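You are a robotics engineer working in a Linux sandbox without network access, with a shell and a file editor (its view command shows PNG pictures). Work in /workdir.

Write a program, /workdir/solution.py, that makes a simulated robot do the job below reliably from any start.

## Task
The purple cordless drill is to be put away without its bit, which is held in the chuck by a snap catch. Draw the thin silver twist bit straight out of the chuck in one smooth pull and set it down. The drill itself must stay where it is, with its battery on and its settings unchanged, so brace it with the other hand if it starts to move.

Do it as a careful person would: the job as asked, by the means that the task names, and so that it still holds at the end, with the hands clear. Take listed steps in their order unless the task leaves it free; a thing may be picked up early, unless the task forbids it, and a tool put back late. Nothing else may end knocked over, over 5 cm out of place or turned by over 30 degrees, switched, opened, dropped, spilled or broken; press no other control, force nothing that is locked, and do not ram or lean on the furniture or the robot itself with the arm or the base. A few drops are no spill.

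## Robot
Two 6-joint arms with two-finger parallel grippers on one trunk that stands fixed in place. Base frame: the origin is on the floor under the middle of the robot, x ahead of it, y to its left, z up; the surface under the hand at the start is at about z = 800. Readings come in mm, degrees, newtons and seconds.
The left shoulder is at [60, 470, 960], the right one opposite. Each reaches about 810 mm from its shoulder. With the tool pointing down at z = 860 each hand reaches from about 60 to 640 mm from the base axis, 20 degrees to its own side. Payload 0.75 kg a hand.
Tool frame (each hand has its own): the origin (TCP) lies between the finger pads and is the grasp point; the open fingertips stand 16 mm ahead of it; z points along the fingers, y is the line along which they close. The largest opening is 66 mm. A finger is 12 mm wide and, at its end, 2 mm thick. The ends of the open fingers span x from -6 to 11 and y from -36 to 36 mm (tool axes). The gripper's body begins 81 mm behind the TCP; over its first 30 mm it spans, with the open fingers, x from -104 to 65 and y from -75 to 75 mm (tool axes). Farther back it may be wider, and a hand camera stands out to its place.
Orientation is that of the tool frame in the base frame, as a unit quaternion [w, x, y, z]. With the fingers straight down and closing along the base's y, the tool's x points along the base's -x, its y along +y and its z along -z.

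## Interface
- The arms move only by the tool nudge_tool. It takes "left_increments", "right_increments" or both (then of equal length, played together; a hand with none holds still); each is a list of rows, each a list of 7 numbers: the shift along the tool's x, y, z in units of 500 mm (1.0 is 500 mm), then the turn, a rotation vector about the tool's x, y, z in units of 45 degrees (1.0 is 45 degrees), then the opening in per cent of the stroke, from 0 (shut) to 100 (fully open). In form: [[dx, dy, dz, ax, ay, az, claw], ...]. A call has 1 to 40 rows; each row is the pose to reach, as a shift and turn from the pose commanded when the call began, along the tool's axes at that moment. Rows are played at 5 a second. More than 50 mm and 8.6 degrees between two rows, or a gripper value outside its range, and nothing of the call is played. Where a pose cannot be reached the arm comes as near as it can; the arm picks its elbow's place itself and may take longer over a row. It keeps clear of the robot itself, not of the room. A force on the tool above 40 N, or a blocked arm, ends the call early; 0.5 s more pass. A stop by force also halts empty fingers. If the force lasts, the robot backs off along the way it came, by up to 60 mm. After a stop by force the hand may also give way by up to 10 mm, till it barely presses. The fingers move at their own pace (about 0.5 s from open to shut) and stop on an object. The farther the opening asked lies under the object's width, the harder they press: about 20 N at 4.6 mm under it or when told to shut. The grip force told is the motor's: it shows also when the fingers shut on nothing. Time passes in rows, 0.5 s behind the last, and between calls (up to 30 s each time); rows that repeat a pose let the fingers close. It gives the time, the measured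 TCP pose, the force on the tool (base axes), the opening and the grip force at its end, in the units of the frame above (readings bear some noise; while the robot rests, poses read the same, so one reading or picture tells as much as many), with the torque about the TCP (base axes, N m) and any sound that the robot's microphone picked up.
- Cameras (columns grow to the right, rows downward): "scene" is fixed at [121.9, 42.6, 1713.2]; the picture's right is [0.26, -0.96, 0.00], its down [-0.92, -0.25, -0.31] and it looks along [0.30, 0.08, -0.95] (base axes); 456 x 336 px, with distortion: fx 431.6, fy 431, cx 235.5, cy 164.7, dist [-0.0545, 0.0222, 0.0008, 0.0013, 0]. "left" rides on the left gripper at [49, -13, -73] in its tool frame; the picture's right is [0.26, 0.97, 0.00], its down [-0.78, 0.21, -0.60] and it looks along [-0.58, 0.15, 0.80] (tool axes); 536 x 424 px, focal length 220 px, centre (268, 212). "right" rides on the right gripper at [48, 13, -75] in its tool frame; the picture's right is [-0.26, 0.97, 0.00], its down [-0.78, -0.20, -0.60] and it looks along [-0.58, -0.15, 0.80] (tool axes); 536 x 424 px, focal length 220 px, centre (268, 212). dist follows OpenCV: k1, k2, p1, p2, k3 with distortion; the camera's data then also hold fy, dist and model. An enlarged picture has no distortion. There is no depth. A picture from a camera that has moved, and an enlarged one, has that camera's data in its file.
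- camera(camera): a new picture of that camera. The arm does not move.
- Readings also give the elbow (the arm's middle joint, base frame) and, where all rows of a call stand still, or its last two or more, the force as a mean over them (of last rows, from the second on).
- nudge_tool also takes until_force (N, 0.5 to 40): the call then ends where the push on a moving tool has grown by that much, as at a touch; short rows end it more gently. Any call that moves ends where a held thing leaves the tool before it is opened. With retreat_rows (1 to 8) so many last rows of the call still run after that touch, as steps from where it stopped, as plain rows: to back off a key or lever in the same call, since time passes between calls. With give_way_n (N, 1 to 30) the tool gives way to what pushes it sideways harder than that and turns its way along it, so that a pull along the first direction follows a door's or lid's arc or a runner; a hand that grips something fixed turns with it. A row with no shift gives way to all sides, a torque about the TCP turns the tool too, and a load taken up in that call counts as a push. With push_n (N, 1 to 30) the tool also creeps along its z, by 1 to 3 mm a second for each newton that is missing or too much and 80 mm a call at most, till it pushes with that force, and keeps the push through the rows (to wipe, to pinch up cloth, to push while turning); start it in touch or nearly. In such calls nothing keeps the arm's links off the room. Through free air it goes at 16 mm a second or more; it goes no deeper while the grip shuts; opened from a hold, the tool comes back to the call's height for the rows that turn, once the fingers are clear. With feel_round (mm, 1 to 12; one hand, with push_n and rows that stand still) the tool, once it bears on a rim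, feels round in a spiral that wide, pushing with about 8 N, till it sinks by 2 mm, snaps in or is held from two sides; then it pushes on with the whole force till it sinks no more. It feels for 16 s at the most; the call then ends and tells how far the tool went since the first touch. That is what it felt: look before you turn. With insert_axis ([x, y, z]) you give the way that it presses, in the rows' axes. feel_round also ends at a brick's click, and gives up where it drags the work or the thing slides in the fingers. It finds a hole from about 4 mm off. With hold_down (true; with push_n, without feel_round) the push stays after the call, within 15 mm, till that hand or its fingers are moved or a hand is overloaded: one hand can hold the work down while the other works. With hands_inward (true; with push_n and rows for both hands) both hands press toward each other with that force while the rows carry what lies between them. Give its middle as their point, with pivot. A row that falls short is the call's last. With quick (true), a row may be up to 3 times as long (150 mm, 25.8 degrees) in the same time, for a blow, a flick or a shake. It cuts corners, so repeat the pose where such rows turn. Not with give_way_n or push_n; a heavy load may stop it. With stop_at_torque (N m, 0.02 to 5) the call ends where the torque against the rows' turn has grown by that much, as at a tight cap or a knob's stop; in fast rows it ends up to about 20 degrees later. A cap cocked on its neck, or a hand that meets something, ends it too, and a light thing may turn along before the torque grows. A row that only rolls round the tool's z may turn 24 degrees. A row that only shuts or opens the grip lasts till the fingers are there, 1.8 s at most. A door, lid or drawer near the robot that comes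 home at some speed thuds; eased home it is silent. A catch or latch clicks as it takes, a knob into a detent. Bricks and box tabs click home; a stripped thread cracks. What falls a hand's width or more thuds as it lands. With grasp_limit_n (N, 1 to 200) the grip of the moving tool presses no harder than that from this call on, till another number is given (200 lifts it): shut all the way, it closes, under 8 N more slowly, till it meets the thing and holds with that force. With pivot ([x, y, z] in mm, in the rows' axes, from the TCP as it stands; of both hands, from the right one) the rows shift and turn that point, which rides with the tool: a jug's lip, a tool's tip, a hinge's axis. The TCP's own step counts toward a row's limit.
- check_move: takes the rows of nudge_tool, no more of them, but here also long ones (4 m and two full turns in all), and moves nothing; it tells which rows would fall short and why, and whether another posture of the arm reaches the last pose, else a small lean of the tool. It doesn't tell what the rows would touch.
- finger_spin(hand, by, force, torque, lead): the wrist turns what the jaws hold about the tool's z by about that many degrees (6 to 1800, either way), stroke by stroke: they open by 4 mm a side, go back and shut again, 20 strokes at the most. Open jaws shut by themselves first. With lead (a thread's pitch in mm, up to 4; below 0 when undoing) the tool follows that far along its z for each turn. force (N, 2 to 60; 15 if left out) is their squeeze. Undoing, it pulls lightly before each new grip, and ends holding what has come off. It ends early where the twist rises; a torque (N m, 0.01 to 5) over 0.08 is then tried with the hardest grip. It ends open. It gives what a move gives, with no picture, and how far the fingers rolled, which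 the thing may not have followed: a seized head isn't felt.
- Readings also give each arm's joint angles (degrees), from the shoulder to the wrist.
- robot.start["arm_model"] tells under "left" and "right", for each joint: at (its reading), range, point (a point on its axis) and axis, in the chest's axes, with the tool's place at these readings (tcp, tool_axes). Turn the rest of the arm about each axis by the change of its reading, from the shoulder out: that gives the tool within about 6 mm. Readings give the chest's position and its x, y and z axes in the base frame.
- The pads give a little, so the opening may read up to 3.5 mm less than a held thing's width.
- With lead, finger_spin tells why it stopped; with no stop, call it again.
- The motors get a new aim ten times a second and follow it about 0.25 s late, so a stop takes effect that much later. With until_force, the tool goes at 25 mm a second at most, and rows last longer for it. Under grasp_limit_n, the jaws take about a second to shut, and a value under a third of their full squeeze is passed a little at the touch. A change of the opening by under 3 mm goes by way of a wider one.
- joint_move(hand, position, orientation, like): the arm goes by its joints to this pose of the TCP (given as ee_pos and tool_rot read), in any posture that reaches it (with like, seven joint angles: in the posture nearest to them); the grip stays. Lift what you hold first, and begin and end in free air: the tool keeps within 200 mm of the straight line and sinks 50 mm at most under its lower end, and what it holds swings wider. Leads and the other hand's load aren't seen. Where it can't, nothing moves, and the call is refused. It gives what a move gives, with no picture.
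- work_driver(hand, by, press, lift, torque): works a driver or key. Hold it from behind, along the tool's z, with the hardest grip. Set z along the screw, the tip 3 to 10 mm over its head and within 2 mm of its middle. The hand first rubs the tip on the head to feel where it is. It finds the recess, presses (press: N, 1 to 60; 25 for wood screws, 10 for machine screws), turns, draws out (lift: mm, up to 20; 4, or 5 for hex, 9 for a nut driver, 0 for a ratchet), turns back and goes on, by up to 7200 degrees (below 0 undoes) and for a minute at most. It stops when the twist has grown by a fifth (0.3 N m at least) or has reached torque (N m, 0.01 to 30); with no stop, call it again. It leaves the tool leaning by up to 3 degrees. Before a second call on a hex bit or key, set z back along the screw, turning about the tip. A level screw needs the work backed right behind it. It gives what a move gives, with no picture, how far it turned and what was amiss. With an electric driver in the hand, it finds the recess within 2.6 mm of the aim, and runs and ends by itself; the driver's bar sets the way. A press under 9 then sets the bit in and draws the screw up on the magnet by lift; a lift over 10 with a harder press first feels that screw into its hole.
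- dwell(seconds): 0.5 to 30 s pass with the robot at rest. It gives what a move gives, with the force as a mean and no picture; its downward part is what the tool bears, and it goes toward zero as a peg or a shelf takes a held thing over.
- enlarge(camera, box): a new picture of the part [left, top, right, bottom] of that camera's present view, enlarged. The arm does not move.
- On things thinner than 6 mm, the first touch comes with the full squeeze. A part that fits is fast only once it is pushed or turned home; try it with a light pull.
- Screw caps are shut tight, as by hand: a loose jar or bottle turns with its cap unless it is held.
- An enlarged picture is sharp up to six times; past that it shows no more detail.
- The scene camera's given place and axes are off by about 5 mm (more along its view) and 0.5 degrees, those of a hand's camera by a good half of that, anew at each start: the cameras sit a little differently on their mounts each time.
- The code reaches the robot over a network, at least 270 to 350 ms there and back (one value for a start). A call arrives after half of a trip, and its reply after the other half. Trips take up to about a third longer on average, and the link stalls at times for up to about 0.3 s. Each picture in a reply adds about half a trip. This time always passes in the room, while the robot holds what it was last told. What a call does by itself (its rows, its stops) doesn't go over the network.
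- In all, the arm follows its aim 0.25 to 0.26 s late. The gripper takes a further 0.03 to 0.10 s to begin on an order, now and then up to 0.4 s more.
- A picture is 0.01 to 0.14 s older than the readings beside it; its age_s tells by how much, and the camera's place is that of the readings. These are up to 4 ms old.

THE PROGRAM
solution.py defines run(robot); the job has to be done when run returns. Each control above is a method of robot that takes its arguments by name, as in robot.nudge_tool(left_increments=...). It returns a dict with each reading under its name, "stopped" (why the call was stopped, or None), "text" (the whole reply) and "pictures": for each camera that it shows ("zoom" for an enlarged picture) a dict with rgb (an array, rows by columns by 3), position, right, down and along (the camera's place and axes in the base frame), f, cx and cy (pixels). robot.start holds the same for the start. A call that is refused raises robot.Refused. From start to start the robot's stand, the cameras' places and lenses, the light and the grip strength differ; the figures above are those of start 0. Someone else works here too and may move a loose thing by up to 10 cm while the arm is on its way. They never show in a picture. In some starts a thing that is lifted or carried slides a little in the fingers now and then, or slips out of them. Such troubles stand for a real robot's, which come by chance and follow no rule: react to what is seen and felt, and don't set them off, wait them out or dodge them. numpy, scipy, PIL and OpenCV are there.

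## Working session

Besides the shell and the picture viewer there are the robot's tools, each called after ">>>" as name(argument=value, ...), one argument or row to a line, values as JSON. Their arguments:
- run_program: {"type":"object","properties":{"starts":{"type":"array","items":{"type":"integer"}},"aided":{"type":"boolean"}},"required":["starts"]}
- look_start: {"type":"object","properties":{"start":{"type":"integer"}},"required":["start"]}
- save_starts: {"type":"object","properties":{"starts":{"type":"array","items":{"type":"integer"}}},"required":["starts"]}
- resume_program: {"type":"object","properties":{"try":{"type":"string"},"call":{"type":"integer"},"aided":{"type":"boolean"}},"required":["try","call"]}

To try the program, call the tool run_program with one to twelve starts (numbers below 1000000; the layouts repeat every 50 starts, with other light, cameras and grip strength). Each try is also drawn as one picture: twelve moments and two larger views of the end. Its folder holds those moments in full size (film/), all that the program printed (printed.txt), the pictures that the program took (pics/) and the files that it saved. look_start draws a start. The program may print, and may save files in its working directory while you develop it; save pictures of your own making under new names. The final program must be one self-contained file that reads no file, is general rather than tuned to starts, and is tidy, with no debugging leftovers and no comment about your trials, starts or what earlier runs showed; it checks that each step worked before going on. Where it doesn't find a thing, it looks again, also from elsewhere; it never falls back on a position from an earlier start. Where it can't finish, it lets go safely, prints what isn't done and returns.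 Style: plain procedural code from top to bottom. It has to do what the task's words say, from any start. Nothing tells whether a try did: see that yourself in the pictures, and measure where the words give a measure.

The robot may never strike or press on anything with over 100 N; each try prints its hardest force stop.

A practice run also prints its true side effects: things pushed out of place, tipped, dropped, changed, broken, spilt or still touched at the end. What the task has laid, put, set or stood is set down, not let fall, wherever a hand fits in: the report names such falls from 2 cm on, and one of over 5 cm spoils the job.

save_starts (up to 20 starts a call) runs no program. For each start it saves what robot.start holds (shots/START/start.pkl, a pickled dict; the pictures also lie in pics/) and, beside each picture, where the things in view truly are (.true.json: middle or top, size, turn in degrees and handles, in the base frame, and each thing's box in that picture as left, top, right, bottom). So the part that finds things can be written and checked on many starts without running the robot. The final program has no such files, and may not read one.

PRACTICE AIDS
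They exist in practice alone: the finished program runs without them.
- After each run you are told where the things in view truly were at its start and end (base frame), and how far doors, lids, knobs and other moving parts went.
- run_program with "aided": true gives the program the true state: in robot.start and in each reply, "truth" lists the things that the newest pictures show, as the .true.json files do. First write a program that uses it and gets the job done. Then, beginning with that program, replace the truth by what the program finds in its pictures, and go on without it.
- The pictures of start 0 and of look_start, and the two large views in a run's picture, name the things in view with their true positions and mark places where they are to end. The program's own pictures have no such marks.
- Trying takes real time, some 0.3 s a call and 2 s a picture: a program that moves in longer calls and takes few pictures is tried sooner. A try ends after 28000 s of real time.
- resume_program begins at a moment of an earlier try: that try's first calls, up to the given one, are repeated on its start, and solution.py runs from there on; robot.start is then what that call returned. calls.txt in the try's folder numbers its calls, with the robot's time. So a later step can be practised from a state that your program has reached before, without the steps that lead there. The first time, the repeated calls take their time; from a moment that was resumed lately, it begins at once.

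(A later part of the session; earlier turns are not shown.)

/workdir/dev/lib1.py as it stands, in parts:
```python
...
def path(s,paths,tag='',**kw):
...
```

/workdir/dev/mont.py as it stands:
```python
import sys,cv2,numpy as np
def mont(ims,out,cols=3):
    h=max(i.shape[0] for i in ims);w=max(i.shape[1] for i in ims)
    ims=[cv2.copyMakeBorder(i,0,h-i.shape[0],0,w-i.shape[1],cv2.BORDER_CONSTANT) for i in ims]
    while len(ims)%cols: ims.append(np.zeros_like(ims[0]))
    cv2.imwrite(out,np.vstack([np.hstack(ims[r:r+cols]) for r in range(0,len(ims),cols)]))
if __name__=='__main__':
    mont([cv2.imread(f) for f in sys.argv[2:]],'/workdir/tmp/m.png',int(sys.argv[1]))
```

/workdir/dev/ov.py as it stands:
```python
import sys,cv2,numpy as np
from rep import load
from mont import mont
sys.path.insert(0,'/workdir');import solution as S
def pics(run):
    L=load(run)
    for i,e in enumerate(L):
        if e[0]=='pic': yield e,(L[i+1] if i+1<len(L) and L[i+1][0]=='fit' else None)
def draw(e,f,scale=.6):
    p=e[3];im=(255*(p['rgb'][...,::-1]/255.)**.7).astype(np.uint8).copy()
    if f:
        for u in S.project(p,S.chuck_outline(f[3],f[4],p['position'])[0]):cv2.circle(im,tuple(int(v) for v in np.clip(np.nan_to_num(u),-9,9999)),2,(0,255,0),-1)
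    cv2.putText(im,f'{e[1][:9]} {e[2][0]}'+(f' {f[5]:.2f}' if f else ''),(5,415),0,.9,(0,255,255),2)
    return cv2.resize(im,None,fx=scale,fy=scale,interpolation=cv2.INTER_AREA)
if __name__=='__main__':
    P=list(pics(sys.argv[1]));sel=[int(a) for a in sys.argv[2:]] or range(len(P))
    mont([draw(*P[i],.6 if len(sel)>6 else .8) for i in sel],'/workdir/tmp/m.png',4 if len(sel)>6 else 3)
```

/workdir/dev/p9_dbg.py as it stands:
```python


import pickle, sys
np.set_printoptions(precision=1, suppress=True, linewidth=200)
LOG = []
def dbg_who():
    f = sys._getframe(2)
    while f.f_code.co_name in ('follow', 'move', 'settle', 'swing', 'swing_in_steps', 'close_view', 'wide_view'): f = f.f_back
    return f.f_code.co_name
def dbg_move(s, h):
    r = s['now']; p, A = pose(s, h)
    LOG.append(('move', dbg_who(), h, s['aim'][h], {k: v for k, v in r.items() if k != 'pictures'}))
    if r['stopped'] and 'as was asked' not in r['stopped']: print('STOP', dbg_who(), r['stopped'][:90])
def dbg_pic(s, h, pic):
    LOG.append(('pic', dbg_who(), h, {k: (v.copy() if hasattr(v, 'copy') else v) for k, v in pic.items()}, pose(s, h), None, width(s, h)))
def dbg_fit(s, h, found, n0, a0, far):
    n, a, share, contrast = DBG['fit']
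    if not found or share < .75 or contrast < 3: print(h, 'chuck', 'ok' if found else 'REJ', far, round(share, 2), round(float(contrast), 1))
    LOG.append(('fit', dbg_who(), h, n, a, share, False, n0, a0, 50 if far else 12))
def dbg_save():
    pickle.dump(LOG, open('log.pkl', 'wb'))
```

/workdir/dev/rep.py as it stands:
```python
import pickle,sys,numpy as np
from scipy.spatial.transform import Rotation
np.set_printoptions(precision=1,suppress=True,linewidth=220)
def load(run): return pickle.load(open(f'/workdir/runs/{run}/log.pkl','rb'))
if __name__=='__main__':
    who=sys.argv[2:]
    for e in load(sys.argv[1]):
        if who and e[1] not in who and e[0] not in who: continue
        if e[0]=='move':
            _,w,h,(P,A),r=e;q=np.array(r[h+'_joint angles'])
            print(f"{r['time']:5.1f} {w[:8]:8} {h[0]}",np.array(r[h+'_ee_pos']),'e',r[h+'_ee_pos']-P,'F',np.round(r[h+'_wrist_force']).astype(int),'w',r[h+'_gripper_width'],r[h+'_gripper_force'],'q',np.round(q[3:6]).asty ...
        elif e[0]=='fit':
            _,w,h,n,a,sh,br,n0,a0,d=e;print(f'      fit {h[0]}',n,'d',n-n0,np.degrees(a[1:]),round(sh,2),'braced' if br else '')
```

>>> run_program(
  starts=[27,6,7,9,11,12,13,14,15,16,18,19],
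)

```text
start 27: the program ran to its end; ended at 111 s after 66 calls; force stops 0; side effects: none; picture: runs/037_start27/film.png
truly, at the start (base frame, mm): drill chuck middle [516.0, 90.0, 963.0], turned to -0.0 degrees (shut 0.0, open 360.0); twist bit middle [516.0, 100.0, 1001.0], turned -92.0 degrees; drill clutch ring middle [515.0, 83.0, 933.0], turned to 300.0 degrees (shut 0.0, open 300.0); drill trigger middle [516.0, 121.0, 897.0], slid to -0.0 (shut 0.0, open 8.0); drill direction switch middle [520.0, 100.0, 887.0], slid to -4.0 (shut -4.0, open 4.0); cordless drill middle [515.0, 123.0, 862.0], turned -92.0 degrees; drill gear switch middle [514.0, 37.0, 898.0], slid to 0.0 (shut 0.0, open 10.0); drill battery middle [520.0, 239.0, 859.0], turned -92.0 degrees; battery latch middle [558.0, 234.0, 889.0], turned to -0.0 degrees (shut 0.0, open 10.0)
truly, at the end (base frame, mm): drill chuck middle [516.0, 91.0, 963.0], turned to -0.3 degrees (shut 0.0, open 360.0); twist bit middle [403.0, 380.0, 802.0], turned -98.0 degrees; sanding block middle [630.0, 610.0, 815.0], turned -10.0 degrees
truly, parts that move: drill chuck turns from 0 (shut) to 360 (open) degrees: -0 at the start, -0.3 to 0.5 on the way, -0.3 at the end; drill clutch ring turns from 0 (shut) to 300 (open) degrees: 300 at the start, 300 to 300 on the way, 300 at the end; drill trigger slides from 0 (shut) to 8 (open) mm: -0 at the start, -0 to -0 on the way, -0 at the end; drill direction switch slides from -4 (shut) to 4 (open) mm: -4 at the start, -4 to -4 on the way, -4 at the end; drill gear switch slides from 0 (shut) to 10 (open) mm: 0 at the start, 0 to 0 on the way, 0 at the end; battery latch turns from 0 (shut) to 10 (open) degrees: -0 at the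 start, -0 to -0 on the way, -0 at the end; guitar tone knob turns from 0 (shut) to 300 (open) degrees: 150 at the start, 150 to 150 on the way, 150 at the end; guitar volume knob turns from 0 (shut) to 300 (open) degrees: 0 at the start, 0 to 0 on the way, 0 at the end
survey [518.7 103.  992. ] [402.7 371.  800. ]
pinch [ 0.3  0.3 -0.1] 1.2 25.1
pull True 101 1.3
touch 818.0 1.3

start 6: the program ran to its end; ended at 112 s after 66 calls; force stops 0; side effects: none; picture: runs/037_start6/film.png
truly, at the start (base frame, mm): drill chuck middle [416.0, 90.0, 963.0], turned to -0.0 degrees (shut 0.0, open 360.0); twist bit middle [416.0, 100.0, 1001.0], turned -92.0 degrees; drill clutch ring middle [415.0, 83.0, 933.0], turned to 300.0 degrees (shut 0.0, open 300.0); drill trigger middle [416.0, 121.0, 897.0], slid to -0.0 (shut 0.0, open 8.0); drill battery middle [420.0, 239.0, 859.0], turned -92.0 degrees; drill gear switch middle [414.0, 37.0, 898.0], slid to 0.0 (shut 0.0, open 10.0); cordless drill middle [415.0, 123.0, 862.0], turned -92.0 degrees; guitar tone knob middle [570.0, -133.0, 853.0], turned to 150.0 degrees (shut 0.0, open 300.0); guitar volume knob middle [598.0, -149.0, 853.0], turned to 0.0 degrees (shut 0.0, open 300.0)
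truly, at the end (base frame, mm): drill chuck middle [416.0, 91.0, 963.0], turned to 0.3 degrees (shut 0.0, open 360.0); sanding block middle [530.0, 610.0, 815.0], turned -10.0 degrees; twist bit middle [316.0, 356.0, 802.0], turned -113.0 degrees; guitar tone knob middle [570.0, -133.0, 853.0], turned to 150.0 degrees (shut 0.0, open 300.0); yellow felt pad middle [620.0, 690.0, 823.0], turned -90.0 degrees; guitar volume knob middle [598.0, -149.0, 853.0], turned to 0.0 degrees (shut 0.0, open 300.0); drill gear switch middle [415.0, 37.0, 898.0], slid to 0.0 (shut 0.0, open 10.0); ash test board middle [590.0, 470.0, 821.0], turned 0.0 degrees
truly, parts that move: drill chuck turns from 0 (shut) to 360 (open) degrees: -0 at the start, -0 to 0.3 on the way, 0.3 at the end; drill clutch ring turns from 0 (shut) to 300 (open) degrees: 300 at the start, 300 to 300 on the way, 300 at the end; drill trigger slides from 0 (shut) to 8 (open) mm: -0 at the start, -0 to -0 on the way, -0 at the end; drill gear switch slides from 0 (shut) to 10 (open) mm: 0 at the start, 0 to 0 on the way, 0 at the end; guitar tone knob turns from 0 (shut) to 300 (open) degrees: 150 at the start, 150 to 150 on the way, 150 at the end; guitar volume knob turns from 0 (shut) to 300 (open) degrees: 0 at the start, 0 to 0 on the way, 0 at the end
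survey [418.8  98.2 992. ] [318.8 354.2 800. ]
pinch [ 0.5  0.3 -0.2] 1.5 33.1
pull True 93 0.9
touch 819.0 0.8

start 7: the program ran to its end; ended at 131 s after 79 calls; force stops 0; side effects: none; picture: runs/037_start7/film.png
truly, at the start (base frame, mm): drill chuck middle [415.0, 40.0, 963.0], turned to -0.0 degrees (shut 0.0, open 360.0); twist bit middle [416.0, 50.0, 1001.0], turned -92.0 degrees; drill clutch ring middle [415.0, 33.0, 933.0], turned to 300.0 degrees (shut 0.0, open 300.0); drill trigger middle [416.0, 71.0, 897.0], slid to -0.0 (shut 0.0, open 8.0); drill gear switch middle [414.0, -13.0, 898.0], slid to 0.0 (shut 0.0, open 10.0); cordless drill middle [415.0, 73.0, 862.0], turned -92.0 degrees; drill battery middle [420.0, 189.0, 859.0], turned -92.0 degrees; guitar tone knob middle [570.0, -183.0, 853.0], turned to 150.0 degrees (shut 0.0, open 300.0); guitar volume knob middle [598.0, -199.0, 853.0], turned to 0.0 degrees (shut 0.0, open 300.0)
truly, at the end (base frame, mm): drill chuck middle [415.0, 40.0, 963.0], turned to 0.4 degrees (shut 0.0, open 360.0); sanding block middle [530.0, 560.0, 815.0], turned -10.0 degrees; drill gear switch middle [413.0, -14.0, 898.0], slid to 0.0 (shut 0.0, open 10.0); guitar tone knob middle [570.0, -183.0, 853.0], turned to 150.0 degrees (shut 0.0, open 300.0); guitar volume knob middle [598.0, -199.0, 853.0], turned to 0.0 degrees (shut 0.0, open 300.0); drill clutch ring middle [414.0, 32.0, 933.0], turned to 300.0 degrees (shut 0.0, open 300.0); pickup selector switch middle [627.0, -213.0, 858.0], turned to -28.0 degrees (shut -28.0, open 28.0); yellow felt pad middle [620.0, 640.0, 823.0], turned -90.0 degrees
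truly, parts that move: drill chuck turns from 0 (shut) to 360 (open) degrees: -0 at the start, -0 to 0.5 on the way, 0.4 at the end; drill clutch ring turns from 0 (shut) to 300 (open) degrees: 300 at the start, 300 to 300 on the way, 300 at the end; drill trigger slides from 0 (shut) to 8 (open) mm: -0 at the start, -0 to -0 on the way, -0 at the end; drill gear switch slides from 0 (shut) to 10 (open) mm: 0 at the start, 0 to 0 on the way, 0 at the end; guitar tone knob turns from 0 (shut) to 300 (open) degrees: 150 at the start, 150 to 150 on the way, 150 at the end; guitar volume knob turns from 0 (shut) to 300 (open) degrees: 0 at the start, 0 to 0 on the way, 0 at the end; pickup selector switch turns from -28 (shut) to 28 (open) degrees: -28 at the start, -28 to -28 on the way, -28 at the end
survey [408.5  52.3 992. ] [304.5 304.3 800. ]
left chuck REJ False 0.64 5.9
left chuck ok False 0.66 4.8
right chuck REJ False 0.64 5.7
right chuck ok False 0.68 5.3
pinch [3.2 0.2 0.5] 0.7 32.9
pinch [ 3.5  0.3 -2. ] 1.1 32.8
pull True 98 1.2
touch 817.9 1.2

start 9: the program ran to its end; ended at 105 s after 64 calls; force stops 0; side effects: none; picture: runs/037_start9/film.png
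truly, at the start (base frame, mm): drill chuck middle [516.0, 90.0, 963.0], turned to -0.0 degrees (shut 0.0, open 360.0); twist bit middle [516.0, 100.0, 1001.0], turned -92.0 degrees; drill clutch ring middle [515.0, 83.0, 933.0], turned to 300.0 degrees (shut 0.0, open 300.0); drill trigger middle [516.0, 121.0, 897.0], slid to -0.0 (shut 0.0, open 8.0); cordless drill middle [515.0, 123.0, 862.0], turned -92.0 degrees; drill gear switch middle [514.0, 37.0, 898.0], slid to 0.0 (shut 0.0, open 10.0); drill battery middle [520.0, 239.0, 859.0], turned -92.0 degrees; battery latch middle [558.0, 234.0, 889.0], turned to -0.0 degrees (shut 0.0, open 10.0)
truly, at the end (base frame, mm): drill chuck middle [515.0, 90.0, 963.0], turned to 0.7 degrees (shut 0.0, open 360.0); sanding block middle [630.0, 610.0, 815.0], turned -10.0 degrees
truly, parts that move: drill chuck turns from 0 (shut) to 360 (open) degrees: -0 at the start, -0 to 1.1 on the way, 0.7 at the end; drill clutch ring turns from 0 (shut) to 300 (open) degrees: 300 at the start, 300 to 300 on the way, 300 at the end; drill trigger slides from 0 (shut) to 8 (open) mm: -0 at the start, -0 to -0 on the way, -0 at the end; drill gear switch slides from 0 (shut) to 10 (open) mm: 0 at the start, 0 to 0 on the way, 0 at the end; battery latch turns from 0 (shut) to 10 (open) degrees: -0 at the start, -0 to -0 on the way, -0 at the end; guitar tone knob turns from 0 (shut) to 300 (open) degrees: 150 at the start, 150 to 150 on the way, 150 at the end; guitar volume knob turns from 0 (shut) to 300 (open) degrees: 0 at the start, 0 to 0 on the way, 0 at the end
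survey [511.5 105.3 992. ] [399.5 361.3 800. ]
pinch [ 1.   0.6 -0.7] 1.7 33.1
STOP pull stopped in row 11 (left hand): the held thing left the tool; the commanded pose is now the
pull True 91 0.0
touch 817.6 0.0

start 11: the program ran to its end; ended at 118 s after 73 calls; force stops 0; side effects: none; picture: runs/037_start11/film.png
truly, at the start (base frame, mm): drill chuck middle [466.0, 90.0, 963.0], turned to -0.0 degrees (shut 0.0, open 360.0); drill clutch ring middle [465.0, 83.0, 933.0], turned to 300.0 degrees (shut 0.0, open 300.0); drill trigger middle [466.0, 121.0, 897.0], slid to -0.0 (shut 0.0, open 8.0); cordless drill middle [465.0, 123.0, 862.0], turned -92.0 degrees; sanding block middle [580.0, 610.0, 815.0], turned -10.0 degrees; guitar tone knob middle [620.0, -133.0, 853.0], turned to 150.0 degrees (shut 0.0, open 300.0)
truly, at the end (base frame, mm): drill chuck middle [465.0, 90.0, 963.0], turned to 0.7 degrees (shut 0.0, open 360.0); sanding block middle [580.0, 610.0, 815.0], turned -10.0 degrees; twist bit middle [342.0, 334.0, 802.0], turned -118.0 degrees
truly, parts that move: drill chuck turns from 0 (shut) to 360 (open) degrees: -0 at the start, -0 to 0.7 on the way, 0.7 at the end; drill clutch ring turns from 0 (shut) to 300 (open) degrees: 300 at the start, 300 to 300 on the way, 300 at the end; drill trigger slides from 0 (shut) to 8 (open) mm: -0 at the start, -0 to -0 on the way, -0 at the end; guitar tone knob turns from 0 (shut) to 300 (open) degrees: 150 at the start, 150 to 150 on the way, 150 at the end; guitar volume knob turns from 0 (shut) to 300 (open) degrees: 0 at the start, 0 to 0 on the way, 0 at the end
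survey [460.1  92.1 992. ] [344.1 332.1 800. ]
right fingers [ 0.1 -2.7  0.3] 0.79
pinch [ 4.6  0.9 -1.2] 2.1 33.1
pinch [0.9 0.9 0.8] 1.2 33.8
pull True 97 0.9
touch 818.9 1.0

start 12: the program ran to its end; ended at 108 s after 64 calls; force stops 0; side effects: none; picture: runs/037_start12/film.png
truly, at the start (base frame, mm): drill chuck middle [415.0, 90.0, 963.0], turned to -0.0 degrees (shut 0.0, open 360.0); drill clutch ring middle [415.0, 83.0, 933.0], turned to 300.0 degrees (shut 0.0, open 300.0); drill trigger middle [416.0, 121.0, 897.0], slid to -0.0 (shut 0.0, open 8.0); drill gear switch middle [414.0, 37.0, 898.0], slid to 0.0 (shut 0.0, open 10.0); drill battery middle [420.0, 239.0, 859.0], turned -92.0 degrees; cordless drill middle [415.0, 123.0, 862.0], turned -92.0 degrees; guitar tone knob middle [570.0, -133.0, 853.0], turned to 150.0 degrees (shut 0.0, open 300.0); guitar volume knob middle [598.0, -149.0, 853.0], turned to 0.0 degrees (shut 0.0, open 300.0)
truly, at the end (base frame, mm): drill chuck middle [415.0, 90.0, 963.0], turned to 0.1 degrees (shut 0.0, open 360.0); sanding block middle [530.0, 610.0, 815.0], turned -10.0 degrees; twist bit middle [322.0, 372.0, 802.0], turned -106.0 degrees; guitar tone knob middle [570.0, -133.0, 853.0], turned to 150.0 degrees (shut 0.0, open 300.0); guitar volume knob middle [598.0, -149.0, 853.0], turned to 0.0 degrees (shut 0.0, open 300.0); yellow felt pad middle [620.0, 690.0, 823.0], turned -90.0 degrees; drill gear switch middle [414.0, 36.0, 898.0], slid to 0.0 (shut 0.0, open 10.0); ash test board middle [590.0, 470.0, 821.0], turned 0.0 degrees; pickup selector switch middle [628.0, -163.0, 858.0], turned to -28.0 degrees (shut -28.0, open 28.0)
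truly, parts that move: drill chuck turns from 0 (shut) to 360 (open) degrees: -0 at the start, -0 to 0.3 on the way, 0.1 at the end; drill clutch ring turns from 0 (shut) to 300 (open) degrees: 300 at the start, 300 to 300 on the way, 300 at the end; drill trigger slides from 0 (shut) to 8 (open) mm: -0 at the start, -0 to -0 on the way, -0 at the end; drill gear switch slides from 0 (shut) to 10 (open) mm: 0 at the start, 0 to 0 on the way, 0 at the end; guitar tone knob turns from 0 (shut) to 300 (open) degrees: 150 at the start, 150 to 150 on the way, 150 at the end; guitar volume knob turns from 0 (shut) to 300 (open) degrees: 0 at the start, 0 to 0 on the way, 0 at the end; pickup selector switch turns from -28 (shut) to 28 (open) degrees: -28 at the start, -28 to -28 on the way, -28 at the end
survey [419. 102. 992.] [323. 370. 800.]
pinch [ 0.1 -0.6  0.2] 1.1 33.1
pull True 95 1.0
touch 817.5 1.0

start 13: the program ran to its end; ended at 111 s after 66 calls; force stops 0; side effects: none; picture: runs/037_start13/film.png
truly, at the start (base frame, mm): drill chuck middle [415.0, 40.0, 963.0], turned to -0.0 degrees (shut 0.0, open 360.0); twist bit middle [416.0, 50.0, 1001.0], turned -92.0 degrees; drill clutch ring middle [415.0, 33.0, 933.0], turned to 300.0 degrees (shut 0.0, open 300.0); drill gear switch middle [414.0, -13.0, 898.0], slid to 0.0 (shut 0.0, open 10.0); drill trigger middle [416.0, 71.0, 897.0], slid to -0.0 (shut 0.0, open 8.0); drill direction switch middle [420.0, 50.0, 887.0], slid to -4.0 (shut -4.0, open 4.0); cordless drill middle [415.0, 73.0, 862.0], turned -92.0 degrees; battery latch middle [458.0, 184.0, 889.0], turned to -0.0 degrees (shut 0.0, open 10.0); drill battery middle [420.0, 189.0, 859.0], turned -92.0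 degrees; guitar tone knob middle [570.0, -183.0, 853.0], turned to 150.0 degrees (shut 0.0, open 300.0); guitar volume knob middle [598.0, -199.0, 853.0], turned to 0.0 degrees (shut 0.0, open 300.0)
truly, at the end (base frame, mm): drill chuck middle [415.0, 39.0, 963.0], turned to 1.2 degrees (shut 0.0, open 360.0); sanding block middle [530.0, 560.0, 815.0], turned -10.0 degrees; drill gear switch middle [414.0, -14.0, 898.0], slid to 0.0 (shut 0.0, open 10.0); guitar tone knob middle [570.0, -183.0, 853.0], turned to 150.0 degrees (shut 0.0, open 300.0); guitar volume knob middle [598.0, -199.0, 853.0], turned to 0.0 degrees (shut 0.0, open 300.0); drill clutch ring middle [415.0, 32.0, 933.0], turned to 300.0 degrees (shut 0.0, open 300.0); pickup selector switch middle [627.0, -213.0, 858.0], turned to -28.0 degrees (shut -28.0, open 28.0); yellow felt pad middle [620.0, 640.0, 823.0], turned -90.0 degrees
truly, parts that move: drill chuck turns from 0 (shut) to 360 (open) degrees: -0 at the start, -0 to 1.7 on the way, 1.2 at the end; drill clutch ring turns from 0 (shut) to 300 (open) degrees: 300 at the start, 300 to 300 on the way, 300 at the end; drill gear switch slides from 0 (shut) to 10 (open) mm: 0 at the start, 0 to 0 on the way, 0 at the end; drill trigger slides from 0 (shut) to 8 (open) mm: -0 at the start, -0 to -0 on the way, -0 at the end; drill direction switch slides from -4 (shut) to 4 (open) mm: -4 at the start, -4 to -4 on the way, -4 at the end; battery latch turns from 0 (shut) to 10 (open) degrees: -0 at the start, -0 to -0 on the way, -0 at the end; guitar tone knob turns from 0 (shut) to 300 (open) degrees: 150 at the start, 150 to 150 on the way, 150 at the end; guitar volume knob turns from 0 (shut) to 300 (open) degrees: 0 at the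 start, 0 to 0 on the way, 0 at the end
survey [404.5  48.3 992. ] [292.5 312.3 800. ]
pinch [ 0.1 -0.3  0.5] 1.1 33.1
pull True 97 1.0
touch 816.2 1.0

start 14: the program ran to its end; ended at 106 s after 64 calls; force stops 0; side effects: none; picture: runs/037_start14/film.png
truly, at the start (base frame, mm): drill chuck middle [465.0, 40.0, 963.0], turned to -0.0 degrees (shut 0.0, open 360.0); drill clutch ring middle [465.0, 33.0, 933.0], turned to 300.0 degrees (shut 0.0, open 300.0); drill gear switch middle [464.0, -13.0, 898.0], slid to 0.0 (shut 0.0, open 10.0); drill trigger middle [466.0, 71.0, 897.0], slid to -0.0 (shut 0.0, open 8.0); cordless drill middle [465.0, 73.0, 862.0], turned -92.0 degrees; sanding block middle [580.0, 560.0, 815.0], turned -10.0 degrees; drill battery middle [470.0, 189.0, 859.0], turned -92.0 degrees; guitar tone knob middle [620.0, -183.0, 853.0], turned to 150.0 degrees (shut 0.0, open 300.0); yellow felt pad middle [670.0, 640.0, 823.0], turned -90.0 degrees
truly, at the end (base frame, mm): drill chuck middle [465.0, 40.0, 963.0], turned to 0.7 degrees (shut 0.0, open 360.0); sanding block middle [580.0, 560.0, 815.0], turned -10.0 degrees; drill gear switch middle [464.0, -14.0, 898.0], slid to 0.0 (shut 0.0, open 10.0); drill clutch ring middle [465.0, 32.0, 933.0], turned to 300.0 degrees (shut 0.0, open 300.0); guitar tone knob middle [620.0, -183.0, 853.0], turned to 150.0 degrees (shut 0.0, open 300.0)
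truly, parts that move: drill chuck turns from 0 (shut) to 360 (open) degrees: -0 at the start, -0 to 0.9 on the way, 0.7 at the end; drill clutch ring turns from 0 (shut) to 300 (open) degrees: 300 at the start, 300 to 300 on the way, 300 at the end; drill gear switch slides from 0 (shut) to 10 (open) mm: 0 at the start, 0 to 0 on the way, 0 at the end; drill trigger slides from 0 (shut) to 8 (open) mm: -0 at the start, -0 to -0 on the way, -0 at the end; guitar tone knob turns from 0 (shut) to 300 (open) degrees: 150 at the start, 150 to 150 on the way, 150 at the end; guitar volume knob turns from 0 (shut) to 300 (open) degrees: 0 at the start, 0 to 0 on the way, 0 at the end
survey [467.4  46.  992. ] [355.4 298.  800. ]
pinch [ 0.4 -0.1 -0.2] 1.6 33.2
pull True 101 1.4
touch 819.8 1.4

start 15: the program ran to its end; ended at 109 s after 67 calls; force stops 0; side effects: none; picture: runs/037_start15/film.png
truly, at the start (base frame, mm): drill chuck middle [515.0, 90.0, 963.0], turned to -0.0 degrees (shut 0.0, open 360.0); twist bit middle [516.0, 100.0, 1001.0], turned -92.0 degrees; drill clutch ring middle [515.0, 83.0, 933.0], turned to 300.0 degrees (shut 0.0, open 300.0); drill trigger middle [516.0, 121.0, 897.0], slid to -0.0 (shut 0.0, open 8.0); drill gear switch middle [514.0, 37.0, 898.0], slid to 0.0 (shut 0.0, open 10.0); cordless drill middle [515.0, 123.0, 862.0], turned -92.0 degrees; drill battery middle [520.0, 239.0, 859.0], turned -92.0 degrees; battery latch middle [558.0, 235.0, 889.0], turned to -0.0 degrees (shut 0.0, open 10.0)
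truly, at the end (base frame, mm): drill chuck middle [515.0, 90.0, 963.0], turned to -0.4 degrees (shut 0.0, open 360.0); sanding block middle [630.0, 610.0, 815.0], turned -10.0 degrees; twist bit middle [399.0, 341.0, 802.0], turned -115.0 degrees
truly, parts that move: drill chuck turns from 0 (shut) to 360 (open) degrees: -0 at the start, -0.4 to 0.1 on the way, -0.4 at the end; drill clutch ring turns from 0 (shut) to 300 (open) degrees: 300 at the start, 300 to 300 on the way, 300 at the end; drill trigger slides from 0 (shut) to 8 (open) mm: -0 at the start, -0 to -0 on the way, -0 at the end; drill gear switch slides from 0 (shut) to 10 (open) mm: 0 at the start, 0 to 0 on the way, 0 at the end; battery latch turns from 0 (shut) to 10 (open) degrees: -0 at the start, -0 to -0 on the way, -0 at the end; guitar tone knob turns from 0 (shut) to 300 (open) degrees: 150 at the start, 150 to 150 on the way, 150 at the end; guitar volume knob turns from 0 (shut) to 300 (open) degrees: 0 at the start, 0 to 0 on the way, 0 at the end; pickup selector switch turns from -28 (shut) to 28 (open) degrees: -28 at the start, -28 to -28 on the way, -28 at the end
survey [514.8  96.2 992. ] [402.8 340.2 800. ]
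left chuck ok False 0.73 6.9
pinch [0.7 0.4 0.6] 1.1 31.4
pull True 100 1.0
touch 819.4 1.0

start 16: the program ran to its end; ended at 111 s after 67 calls; force stops 0; side effects: none; picture: runs/037_start16/film.png
truly, at the start (base frame, mm): drill chuck middle [465.0, 140.0, 963.0], turned to -0.0 degrees (shut 0.0, open 360.0); twist bit middle [466.0, 150.0, 1001.0], turned -92.0 degrees; drill clutch ring middle [465.0, 133.0, 933.0], turned to 300.0 degrees (shut 0.0, open 300.0); drill trigger middle [466.0, 171.0, 897.0], slid to -0.0 (shut 0.0, open 8.0); battery latch middle [508.0, 285.0, 889.0], turned to -0.0 degrees (shut 0.0, open 10.0); drill battery middle [470.0, 289.0, 859.0], turned -92.0 degrees; cordless drill middle [465.0, 173.0, 862.0], turned -92.0 degrees; drill gear switch middle [464.0, 87.0, 898.0], slid to 0.0 (shut 0.0, open 10.0); guitar tone knob middle [620.0, -83.0, 853.0], turned to 150.0 degrees (shut 0.0, open 300.0); guitar volume knob middle [648.0, -99.0, 853.0], turned to 0.0 degrees (shut 0.0, open 300.0)
truly, at the end (base frame, mm): drill chuck middle [465.0, 140.0, 963.0], turned to 0.9 degrees (shut 0.0, open 360.0); twist bit middle [357.0, 398.0, 802.0], turned -101.0 degrees; sanding block middle [580.0, 660.0, 815.0], turned -10.0 degrees
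truly, parts that move: drill chuck turns from 0 (shut) to 360 (open) degrees: -0 at the start, -0 to 0.9 on the way, 0.9 at the end; drill clutch ring turns from 0 (shut) to 300 (open) degrees: 300 at the start, 300 to 300 on the way, 300 at the end; drill trigger slides from 0 (shut) to 8 (open) mm: -0 at the start, -0 to -0 on the way, -0 at the end; battery latch turns from 0 (shut) to 10 (open) degrees: -0 at the start, -0 to -0 on the way, -0 at the end; drill gear switch slides from 0 (shut) to 10 (open) mm: 0 at the start, 0 to 0 on the way, 0 at the end; guitar tone knob turns from 0 (shut) to 300 (open) degrees: 150 at the start, 150 to 150 on the way, 150 at the end; guitar volume knob turns from 0 (shut) to 300 (open) degrees: 0 at the start, 0 to 0 on the way, 0 at the end
survey [470.8 154.2 992. ] [358.8 398.2 800. ]
pinch [2.2 1.5 0.7] 1.2 23.7
pull True 95 1.0
touch 817.7 1.0

start 18: the program ran to its end; ended at 120 s after 74 calls; force stops 0; side effects: none; picture: runs/037_start18/film.png
truly, at the start (base frame, mm): drill chuck middle [416.0, 90.0, 963.0], turned to -0.0 degrees (shut 0.0, open 360.0); twist bit middle [416.0, 100.0, 1001.0], turned -92.0 degrees; drill clutch ring middle [415.0, 83.0, 933.0], turned to 300.0 degrees (shut 0.0, open 300.0); drill trigger middle [416.0, 121.0, 897.0], slid to -0.0 (shut 0.0, open 8.0); drill direction switch middle [420.0, 100.0, 887.0], slid to -4.0 (shut -4.0, open 4.0); drill gear switch middle [414.0, 37.0, 898.0], slid to 0.0 (shut 0.0, open 10.0); cordless drill middle [415.0, 123.0, 862.0], turned -92.0 degrees; drill battery middle [420.0, 239.0, 859.0], turned -92.0 degrees; guitar tone knob middle [570.0, -133.0, 853.0], turned to 150.0 degrees (shut 0.0, open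 300.0); guitar volume knob middle [598.0, -149.0, 853.0], turned to 0.0 degrees (shut 0.0, open 300.0)
truly, at the end (base frame, mm): drill chuck middle [416.0, 90.0, 963.0], turned to 1.0 degrees (shut 0.0, open 360.0); sanding block middle [530.0, 610.0, 815.0], turned -10.0 degrees; twist bit middle [327.0, 383.0, 802.0], turned -109.0 degrees; guitar tone knob middle [570.0, -133.0, 853.0], turned to 150.0 degrees (shut 0.0, open 300.0); guitar volume knob middle [598.0, -149.0, 853.0], turned to 0.0 degrees (shut 0.0, open 300.0); drill gear switch middle [414.0, 36.0, 898.0], slid to 0.0 (shut 0.0, open 10.0); yellow felt pad middle [620.0, 690.0, 823.0], turned -90.0 degrees; ash test board middle [590.0, 470.0, 821.0], turned 0.0 degrees
truly, parts that move: drill chuck turns from 0 (shut) to 360 (open) degrees: -0 at the start, -0 to 1.2 on the way, 1 at the end; drill clutch ring turns from 0 (shut) to 300 (open) degrees: 300 at the start, 300 to 300 on the way, 300 at the end; drill trigger slides from 0 (shut) to 8 (open) mm: -0 at the start, -0 to -0 on the way, -0 at the end; drill direction switch slides from -4 (shut) to 4 (open) mm: -4 at the start, -4 to -4 on the way, -4 at the end; drill gear switch slides from 0 (shut) to 10 (open) mm: 0 at the start, 0 to 0 on the way, 0 at the end; guitar tone knob turns from 0 (shut) to 300 (open) degrees: 150 at the start, 150 to 150 on the way, 150 at the end; guitar volume knob turns from 0 (shut) to 300 (open) degrees: 0 at the start, 0 to 0 on the way, 0 at the end
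survey [418.2 102.2 992. ] [330.2 382.2 800. ]
left chuck REJ False 0.61 4.0
left chuck ok False 0.68 7.3
pinch [ 3.7  0.3 -1. ] 3.1 33.3
pinch [-0.2 -0.5  1.3] 1.3 33.1
pull True 93 1.0
touch 819.2 1.0

start 19: the program ran to its end; ended at 103 s after 64 calls; force stops 0; side effects: none; picture: runs/037_start19/film.png
truly, at the start (base frame, mm): drill chuck middle [415.0, 40.0, 963.0], turned to -0.0 degrees (shut 0.0, open 360.0); twist bit middle [416.0, 50.0, 1001.0], turned -92.0 degrees; drill clutch ring middle [415.0, 33.0, 933.0], turned to 300.0 degrees (shut 0.0, open 300.0); drill gear switch middle [414.0, -13.0, 898.0], slid to 0.0 (shut 0.0, open 10.0); drill trigger middle [416.0, 71.0, 897.0], slid to -0.0 (shut 0.0, open 8.0); cordless drill middle [415.0, 73.0, 862.0], turned -92.0 degrees; battery latch middle [458.0, 185.0, 889.0], turned to -0.0 degrees (shut 0.0, open 10.0); drill battery middle [420.0, 189.0, 859.0], turned -92.0 degrees; guitar tone knob middle [570.0, -183.0, 853.0], turned to 150.0 degrees (shut 0.0, open 300.0); guitar volume knob middle [598.0, -199.0, 853.0], turned to 0.0 degrees (shut 0.0, open 300.0)
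truly, at the end (base frame, mm): drill chuck middle [416.0, 40.0, 963.0], turned to 0.3 degrees (shut 0.0, open 360.0); sanding block middle [530.0, 560.0, 815.0], turned -10.0 degrees; drill gear switch middle [414.0, -13.0, 898.0], slid to 0.0 (shut 0.0, open 10.0); guitar tone knob middle [570.0, -183.0, 853.0], turned to 150.0 degrees (shut 0.0, open 300.0); guitar volume knob middle [598.0, -199.0, 853.0], turned to 0.0 degrees (shut 0.0, open 300.0); drill clutch ring middle [415.0, 33.0, 933.0], turned to 300.0 degrees (shut 0.0, open 300.0); pickup selector switch middle [628.0, -213.0, 858.0], turned to -28.0 degrees (shut -28.0, open 28.0); yellow felt pad middle [620.0, 640.0, 823.0], turned -90.0 degrees
truly, parts that move: drill chuck turns from 0 (shut) to 360 (open) degrees: -0 at the start, -0 to 0.4 on the way, 0.3 at the end; drill clutch ring turns from 0 (shut) to 300 (open) degrees: 300 at the start, 300 to 300 on the way, 300 at the end; drill gear switch slides from 0 (shut) to 10 (open) mm: 0 at the start, 0 to 0 on the way, 0 at the end; drill trigger slides from 0 (shut) to 8 (open) mm: -0 at the start, -0 to -0 on the way, -0 at the end; battery latch turns from 0 (shut) to 10 (open) degrees: -0 at the start, -0 to -0 on the way, -0 at the end; guitar tone knob turns from 0 (shut) to 300 (open) degrees: 150 at the start, 150 to 150 on the way, 150 at the end; guitar volume knob turns from 0 (shut) to 300 (open) degrees: 0 at the start, 0 to 0 on the way, 0 at the end; pickup selector switch turns from -28 (shut) to 28 (open) degrees: -28 at the start, -28 to -28 on the way, -28 at the end
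survey [402.2  46.4 992. ] [298.2 314.4 800. ]
left fingers [-0.1 -0.6 -0.9] 0.79
right fingers [ 1.  -1.1 -3.6] 0.73
pinch [0.6 0.7 0. ] 1.2 33.4
pull True 98 0.9
touch 816.7 0.9
```

```bash
cd /workdir/dev; python3 rep.py 037_start9 pinch set_opening pull lay_down | cut -c1-260; python3 - <<'E'
from rep import load
L=load('037_start9')
for e in L:
    if e[0]=='move' and e[1]=='pull': print(e[4]['text'][:900]);print('--')
E
python3 ov.py 037_start9 12 13 14 15 16
```

```text
 53.1 set_open r [497.5  89.1 970.1] e [-1.1  0.6 -7.3] F [-3 -4  4] w 44.0 32.6 q [ 76   0 -38] 
 55.6 pinch    l [ 485.3  120.1 1008.3] e [-1.7  1.3 -6.1] F [-10   8   4] w 66.0 0.0 q [120  -1 -62] 
 57.6 pinch    l [ 509.8  100.9 1002. ] e [-1.8  2.  -7.3] F [-10   9   4] w 32.9 0.1 q [112   0 -58] 
 60.0 set_open l [ 509.8   99.8 1002.3] e [-1.8  0.9 -7. ] F [-8  7  4] w 1.7 33.1 q [112   0 -58] 
 61.8 pull     r [498.   88.4 969.9] e [-2.2  4.7 30.5] F [ 5  9 14] w 43.9 33.1 q [ 76  -1 -38] 
 64.7 pull     l [ 517.2  121.7 1090.2] e [  2.3  -6.4 -39.2] F [ 2 -1  5] w 0.0 25.8 q [110   0 -62] stopped in row 11 (left hand): the held thing left the tool; the commanded pose is now the measured one
 67.1 pull     r [496.6  89.3 970.5] e [-2.   0.8 -6.9] F [  1   1 -13] w 43.9 33.1 q [ 76  -1 -38] 
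 68.8 lay_down l [ 479.9  198.1 1033.9] e [  1.9  -3.5 -16.2] F [12 -8 -4] w 0.0 26.2 q [126   0 -24] 
 70.7 lay_down l [436.9 281.2 993.4] e [ -1.8  -0.2 -16.7] F [ 3 -2 -9] w 0.0 26.0 q [125   0  19] 
 72.5 lay_down l [395.7 361.7 965. ] e [-3.8  0.4 -5. ] F [-11   2  -5] w 0.0 25.8 q [118   0  55] 
 75.0 lay_down l [398.6 361.5 854.9] e [-0.9  0.2 -0.1] F [2 0 7] w 0.0 25.6 q [128   0  32] 
 76.8 lay_down l [398.8 361.7 838. ] e [-0.7  0.4  0. ] F [ 1 -1  7] w 0.0 25.9 q [129   0  28] 
 82.2 lay_down l [398.9 361.7 817.6] e [-0.6  0.4 15.6] F [-1  2 -2] w 0.0 26.3 q [130   0  24] stopped in row 23 (left hand): the force on the tool changed by as much as was asked; the commanded pose now lies on the row's line, as far along as the tool got
 84.7 set_open l [396.7 360.3 817.8] e [-2.2 -1.4  0.2] F [ 0 -2 -2] w 12.8 0.1 q [130   0  25] 
 85.9 set_open l [395.9 360.5 818. ] e [-3.  -1.2  0.4] F [-3 -1 -1] w 32.9 0.1 q [130   0  26] 
 87.5 lay_down l [391.9 362.2 854.7] e [-7.   0.5 -7.9] F [ -1   0 -11] w 32.9 0.0 q [128   0  34] 
 89.5 set_open l [392.  361.7 854.9] e [-6.9  0.  -7.7] F [ 2 -2  2] w 65.9 0.1 q [128   0  34] 
 97.8 set_open r [495.9  89.6 970.1] e [-2.7  1.1 -7.3] F [ 0 -1  0] w 66.0 0.0 q [ 76  -1 -38] 
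time: 61.8
left_ee_pos: [509.8, 99.5, 1002.3]
left_tool_rot: [0.689, 0.164, 0.631, -0.317]
left_wrist_force: [-7.3, 5.9, 4.2]
left_ft_torque: [-0.04, -0.01, 0.02]
left_gripper_width: 1.7
left_gripper_force: 32.9
left_joint angles: [39.6, 27.1, 0.0, 112.2, 0.5, -57.9, 9.8]
left_elbow: [206.4, 348.4, 1201.5]
right_ee_pos: [498.0, 88.4, 969.9]
right_tool_rot: [0.687, -0.354, 0.579, 0.26]
right_wrist_force: [5.3, 9.3, 14.5]
right_ft_torque: [0.21, -0.16, 0.03]
right_gripper_width: 43.9
right_gripper_force: 33.1
right_joint angles: [51.8, 47.2, 0.0, 76.3, -0.6, -38.1, -10.3]
right_elbow: [219.6, -266.3, 1120.6]
right joints allow a turn about the tool's z of: [180.0, -160.0]
chest position: [-0.1, 0.1, 960.1]
chest axes: [[1.0, 0.0, 0.0002], [0.0, 1.0, -0.0001], [-0.0002, 0.0001, 1.0]]
--
time: 64.7
left_ee_pos: [517.2, 121.7, 1090.2]
left_tool_rot: [0.75, 0.13, 0.556, -0.333]
left_wrist_force: [2.4, -0.7, 5.2]
left_ft_torque: [0.22, 0.21, -0.07]
left_gripper_width: 0.0
left_gripper_force: 25.8
left_joint angles: [37.4, 20.8, 0.0, 110.5, 0.3, -61.6, 10.5]
left_elbow: [190.2, 372.2, 1221.0]
right_ee_pos: [497.5, 88.7, 970.1]
right_tool_rot: [0.687, -0.355, 0.578, 0.259]
right_wrist_force: [1.8, 3.6, -0.7]
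right_ft_torque: [-0.16, 0.14, -0.01]
right_gripper_width: 43.9
right_gripper_force: 32.7
right_joint angles: [51.8, 47.2, 0.0, 76.3, -0.7, -38.0, -10.3]
right_elbow: [219.6, -266.3, 1120.6]
left joints allow a turn about the tool's z of: [180.0, -160.0]
chest position: [0.1, -0.0, 960.1]
chest axes: [[1.0, 0.0, 0.0], [0.0, 1.0, 0.0], [0.0, 0.0, 1.0]]
heard: pop, thud
stopped in row 11 (left hand): the held thing left the tool; the commanded pose is now the measured one
--
time: 67.1
left_ee_pos: [516.9, 121.3, 1088.8]
left_tool_rot: [0.752, 0.131, 0.555, -0.331]
left_wrist_force: [1.3, 0.6, 6.8]
left_ft_torque: [0.2, 0.31, 0.01]
left_gripper_width: 0.0
left_gripper_force: 25.4
left_joint angles: [37.4, 21.1, 0.0, 110.6, 0.3, -62.1, 10.2]
left_elbow: [188.3, 369.4, 1217.1]
right_ee_pos: [496.6, 89.3, 970.5]
right_tool_rot: [0.688, -0.356, 0.577, 0.26]
right_wrist_force: [1.4, 0.6, -12.9]
right_ft_torque: [-0.21, 0.27, -0.07]
right_gripper_width: 43.9
right_gripper_force: 33.1
right_joint angles: [51.9, 47.2, 0.0, 76.4, -0.9, -38.1, -10.3]
right_elbow: [219.6, -266.3, 1120.6]
right joints allow a turn about the tool's z of: [180.0, -160.0]
chest position: [0.3, -0.0, 960.1]
chest axes: [[1.0, 0.0, -0.0002], [0.0, 1.0, 0.0], [0.0002, 0.0, 1.0]]
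--
```

View /workdir/runs/037_start9/film.png

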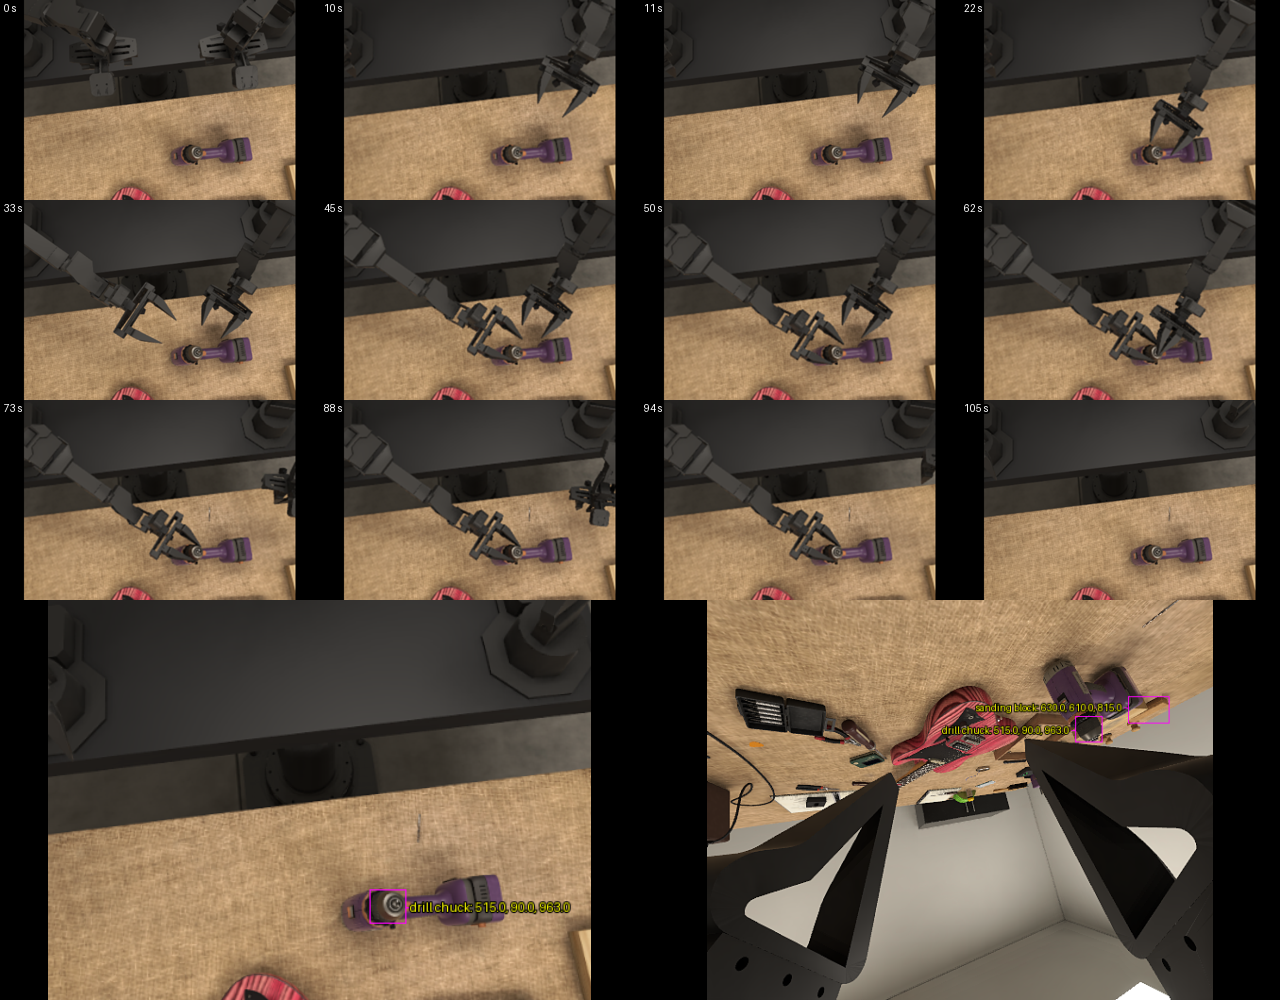

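View /workdir/tmp/m.png

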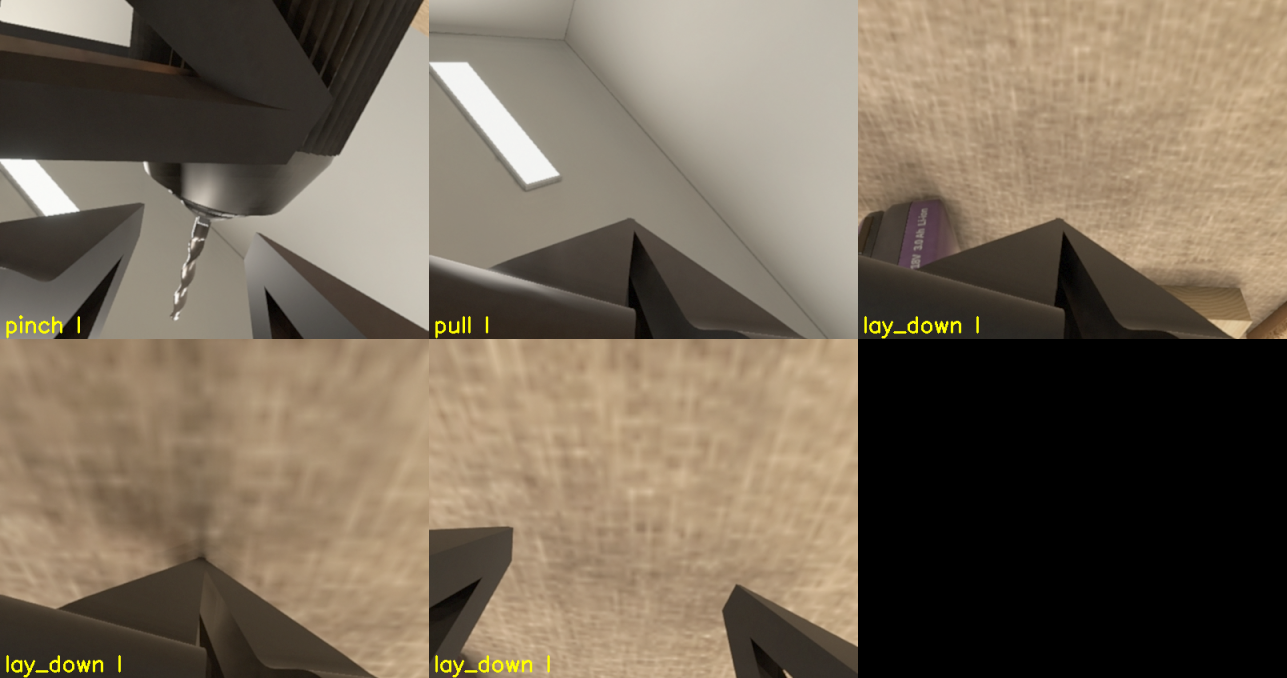

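```bash
cd /workdir/dev; cat mkres.py; cat x1.py; sed -n 36,52p ../runs/037_start9/calls.txt | cut -c1-200; for r in ../runs/037_*; do python3 - <<E
from rep import load
import os
L=load(os.path.basename("$r"))
for e in L:
    if e[0]=='move' and e[1]=='pull' and e[2]=='left': print("$r"[8:], [l for l in e[4]['text'].split('\n') if 'heard' in l], e[4]['left_gripper_width'])
E
done
```

```text
"""usage: mkres.py RUN WHO EXPFILE : state as after the last logged move before the first move by WHO"""
import sys,pickle,numpy as np
from rep import load
run,who,exp=sys.argv[1:4]
L=load(run);aim={};mount={};opening={'left':0,'right':0};seen=None
for e in L:
    if e[0]=='move':
        if e[1]==who: break
        aim[e[2]]=e[3]
    if e[0]=='pic': mount[e[2]]={k:e[3][k].tolist() for k in('position','right','down','along')}
    if e[0]=='seen': seen=[v.tolist() for v in e[3]]
st=pickle.load(open(f'/workdir/shots/{int(run.split("start")[1])%50}/start.pkl','rb'))
src=''.join(open(f).read() for f in('p0_head.py','p1_find.py','p2_fit.py','p3_move.py','p4_job.py','p9_dbg.py'))
src+=f'''
def resumed(robot):
    now=dict(robot.start)
    robot.start["arm_model"]={st["arm_model"]!r}
    robot.start["chest position"]={list(st["chest position"])!r}
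    s={{"robot":robot,"now":now,"opening":{opening!r}}}
    s["aim"]={{h:(np.array(p),np.array(a)) for h,(p,a) in { {h:(p.tolist(),a.tolist()) for h,(p,a) in aim.items()}!r}.items()}}
    s["mount"]={{h:{{k:np.array(v) for k,v in m.items()}} for h,m in {mount!r}.items()}}
    s["seen"]=[np.array(v) for v in {seen!r}]
    return s
AX=unit([.0085,.245,.9695])
def show(s,tag,pic=False):
    r=s["now"];t=""
    if pic:
        rep=s["robot"].enlarge(camera="left",box=FINGER_VIEW["left"]);dbg_pic(s,"left",rep)
        t=" ".join(str(np.array(x.get("centre"))) for x in rep.get("truth",[]) if x["name"] in("twist bit","drill chuck"))
    print(tag,"L",np.array(r["left_ee_pos"]),np.round(r["left_wrist_force"]).astype(int),np.array(r["left_joint angles"])[[0,1,3,4,5]],"w",r["left_gripper_width"],"R",r["right_ee_pos"][2],round(r["right_wrist_force"][2]),"POP" if "pop" in r["text"] else "",(r["stopped"] or "")[:16],t)
'''+open(exp).read()
open('/workdir/solution.py','w').write(src)
def run(robot):
    s=resumed(robot)
    show(s,'0',1)
    follow(s, "right", [straining(s, "right", -AX * force) for force in (0, 4, 8, 10, 10)])
    aims=[straining(s,"left",AX*f,l) for f,l in((0,0),(10,0),(17,0),(24,0),(24,2),(24,4),(24,6),(24,8),(24,10))]
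    for a in aims:
        follow(s,"left",[a],may_stop=True);show(s,'%.0f'%a[0][2],1)
        if s["now"]["stopped"] or "pop" in s["now"]["text"]:break
    dbg_save()
36 55.6 s nudge_tool
37 57.6 s nudge_tool
38 57.9 s enlarge
39 60.0 s nudge_tool
40 61.8 s nudge_tool
41 64.7 s nudge_tool
42 65.1 s enlarge
43 67.1 s nudge_tool
44 68.8 s joint_move
45 70.7 s joint_move
46 72.5 s joint_move
47 72.8 s enlarge
48 75.0 s nudge_tool
49 76.8 s nudge_tool
50 82.2 s nudge_tool
51 82.5 s enlarge
52 84.7 s nudge_tool
037_start11 ['heard: pop'] 0.9
037_start12 ['heard: pop'] 1.0
037_start13 ['heard: pop'] 1.0
037_start14 ['heard: pop'] 1.4
037_start15 ['heard: pop'] 1.0
037_start16 ['heard: pop'] 1.0
037_start18 ['heard: pop'] 1.0
037_start19 ['heard: pop'] 0.9
037_start27 ['heard: pop'] 1.3
037_start6 ['heard: pop'] 0.9
037_start7 ['heard: pop'] 1.2
037_start9 ['heard: pop, thud'] 0.0
```

```bash
cd /workdir/dev; cat > ov2.py <<'E'
import sys,glob,os,cv2,numpy as np
from rep import load
from mont import mont
# ov2.py RUNPREFIX WHO INDEX [scale]: one picture of each run
ims=[]
for p in sorted(glob.glob(f'/workdir/runs/{sys.argv[1]}*')):
    r=os.path.basename(p);P=[e for e in load(r) if e[0]=='pic' and e[1]==sys.argv[2]]
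    if not P: continue
    e=P[int(sys.argv[3])];im=e[3]['rgb'][...,::-1].copy()
    cv2.putText(im,f'{r[4:]} w{e[6]}',(5,30),0,.9,(0,255,255),2)
    ims.append(cv2.resize(im,None,fx=.6,fy=.6,interpolation=cv2.INTER_AREA))
mont(ims,sys.argv[4] if len(sys.argv)>4 else '/workdir/tmp/m.png',4)
E
python3 ov2.py 037 pull 0 /workdir/tmp/m1.png; python3 ov2.py 037 lay_down -1 /workdir/tmp/m2.png
```

```text
(no output)
```

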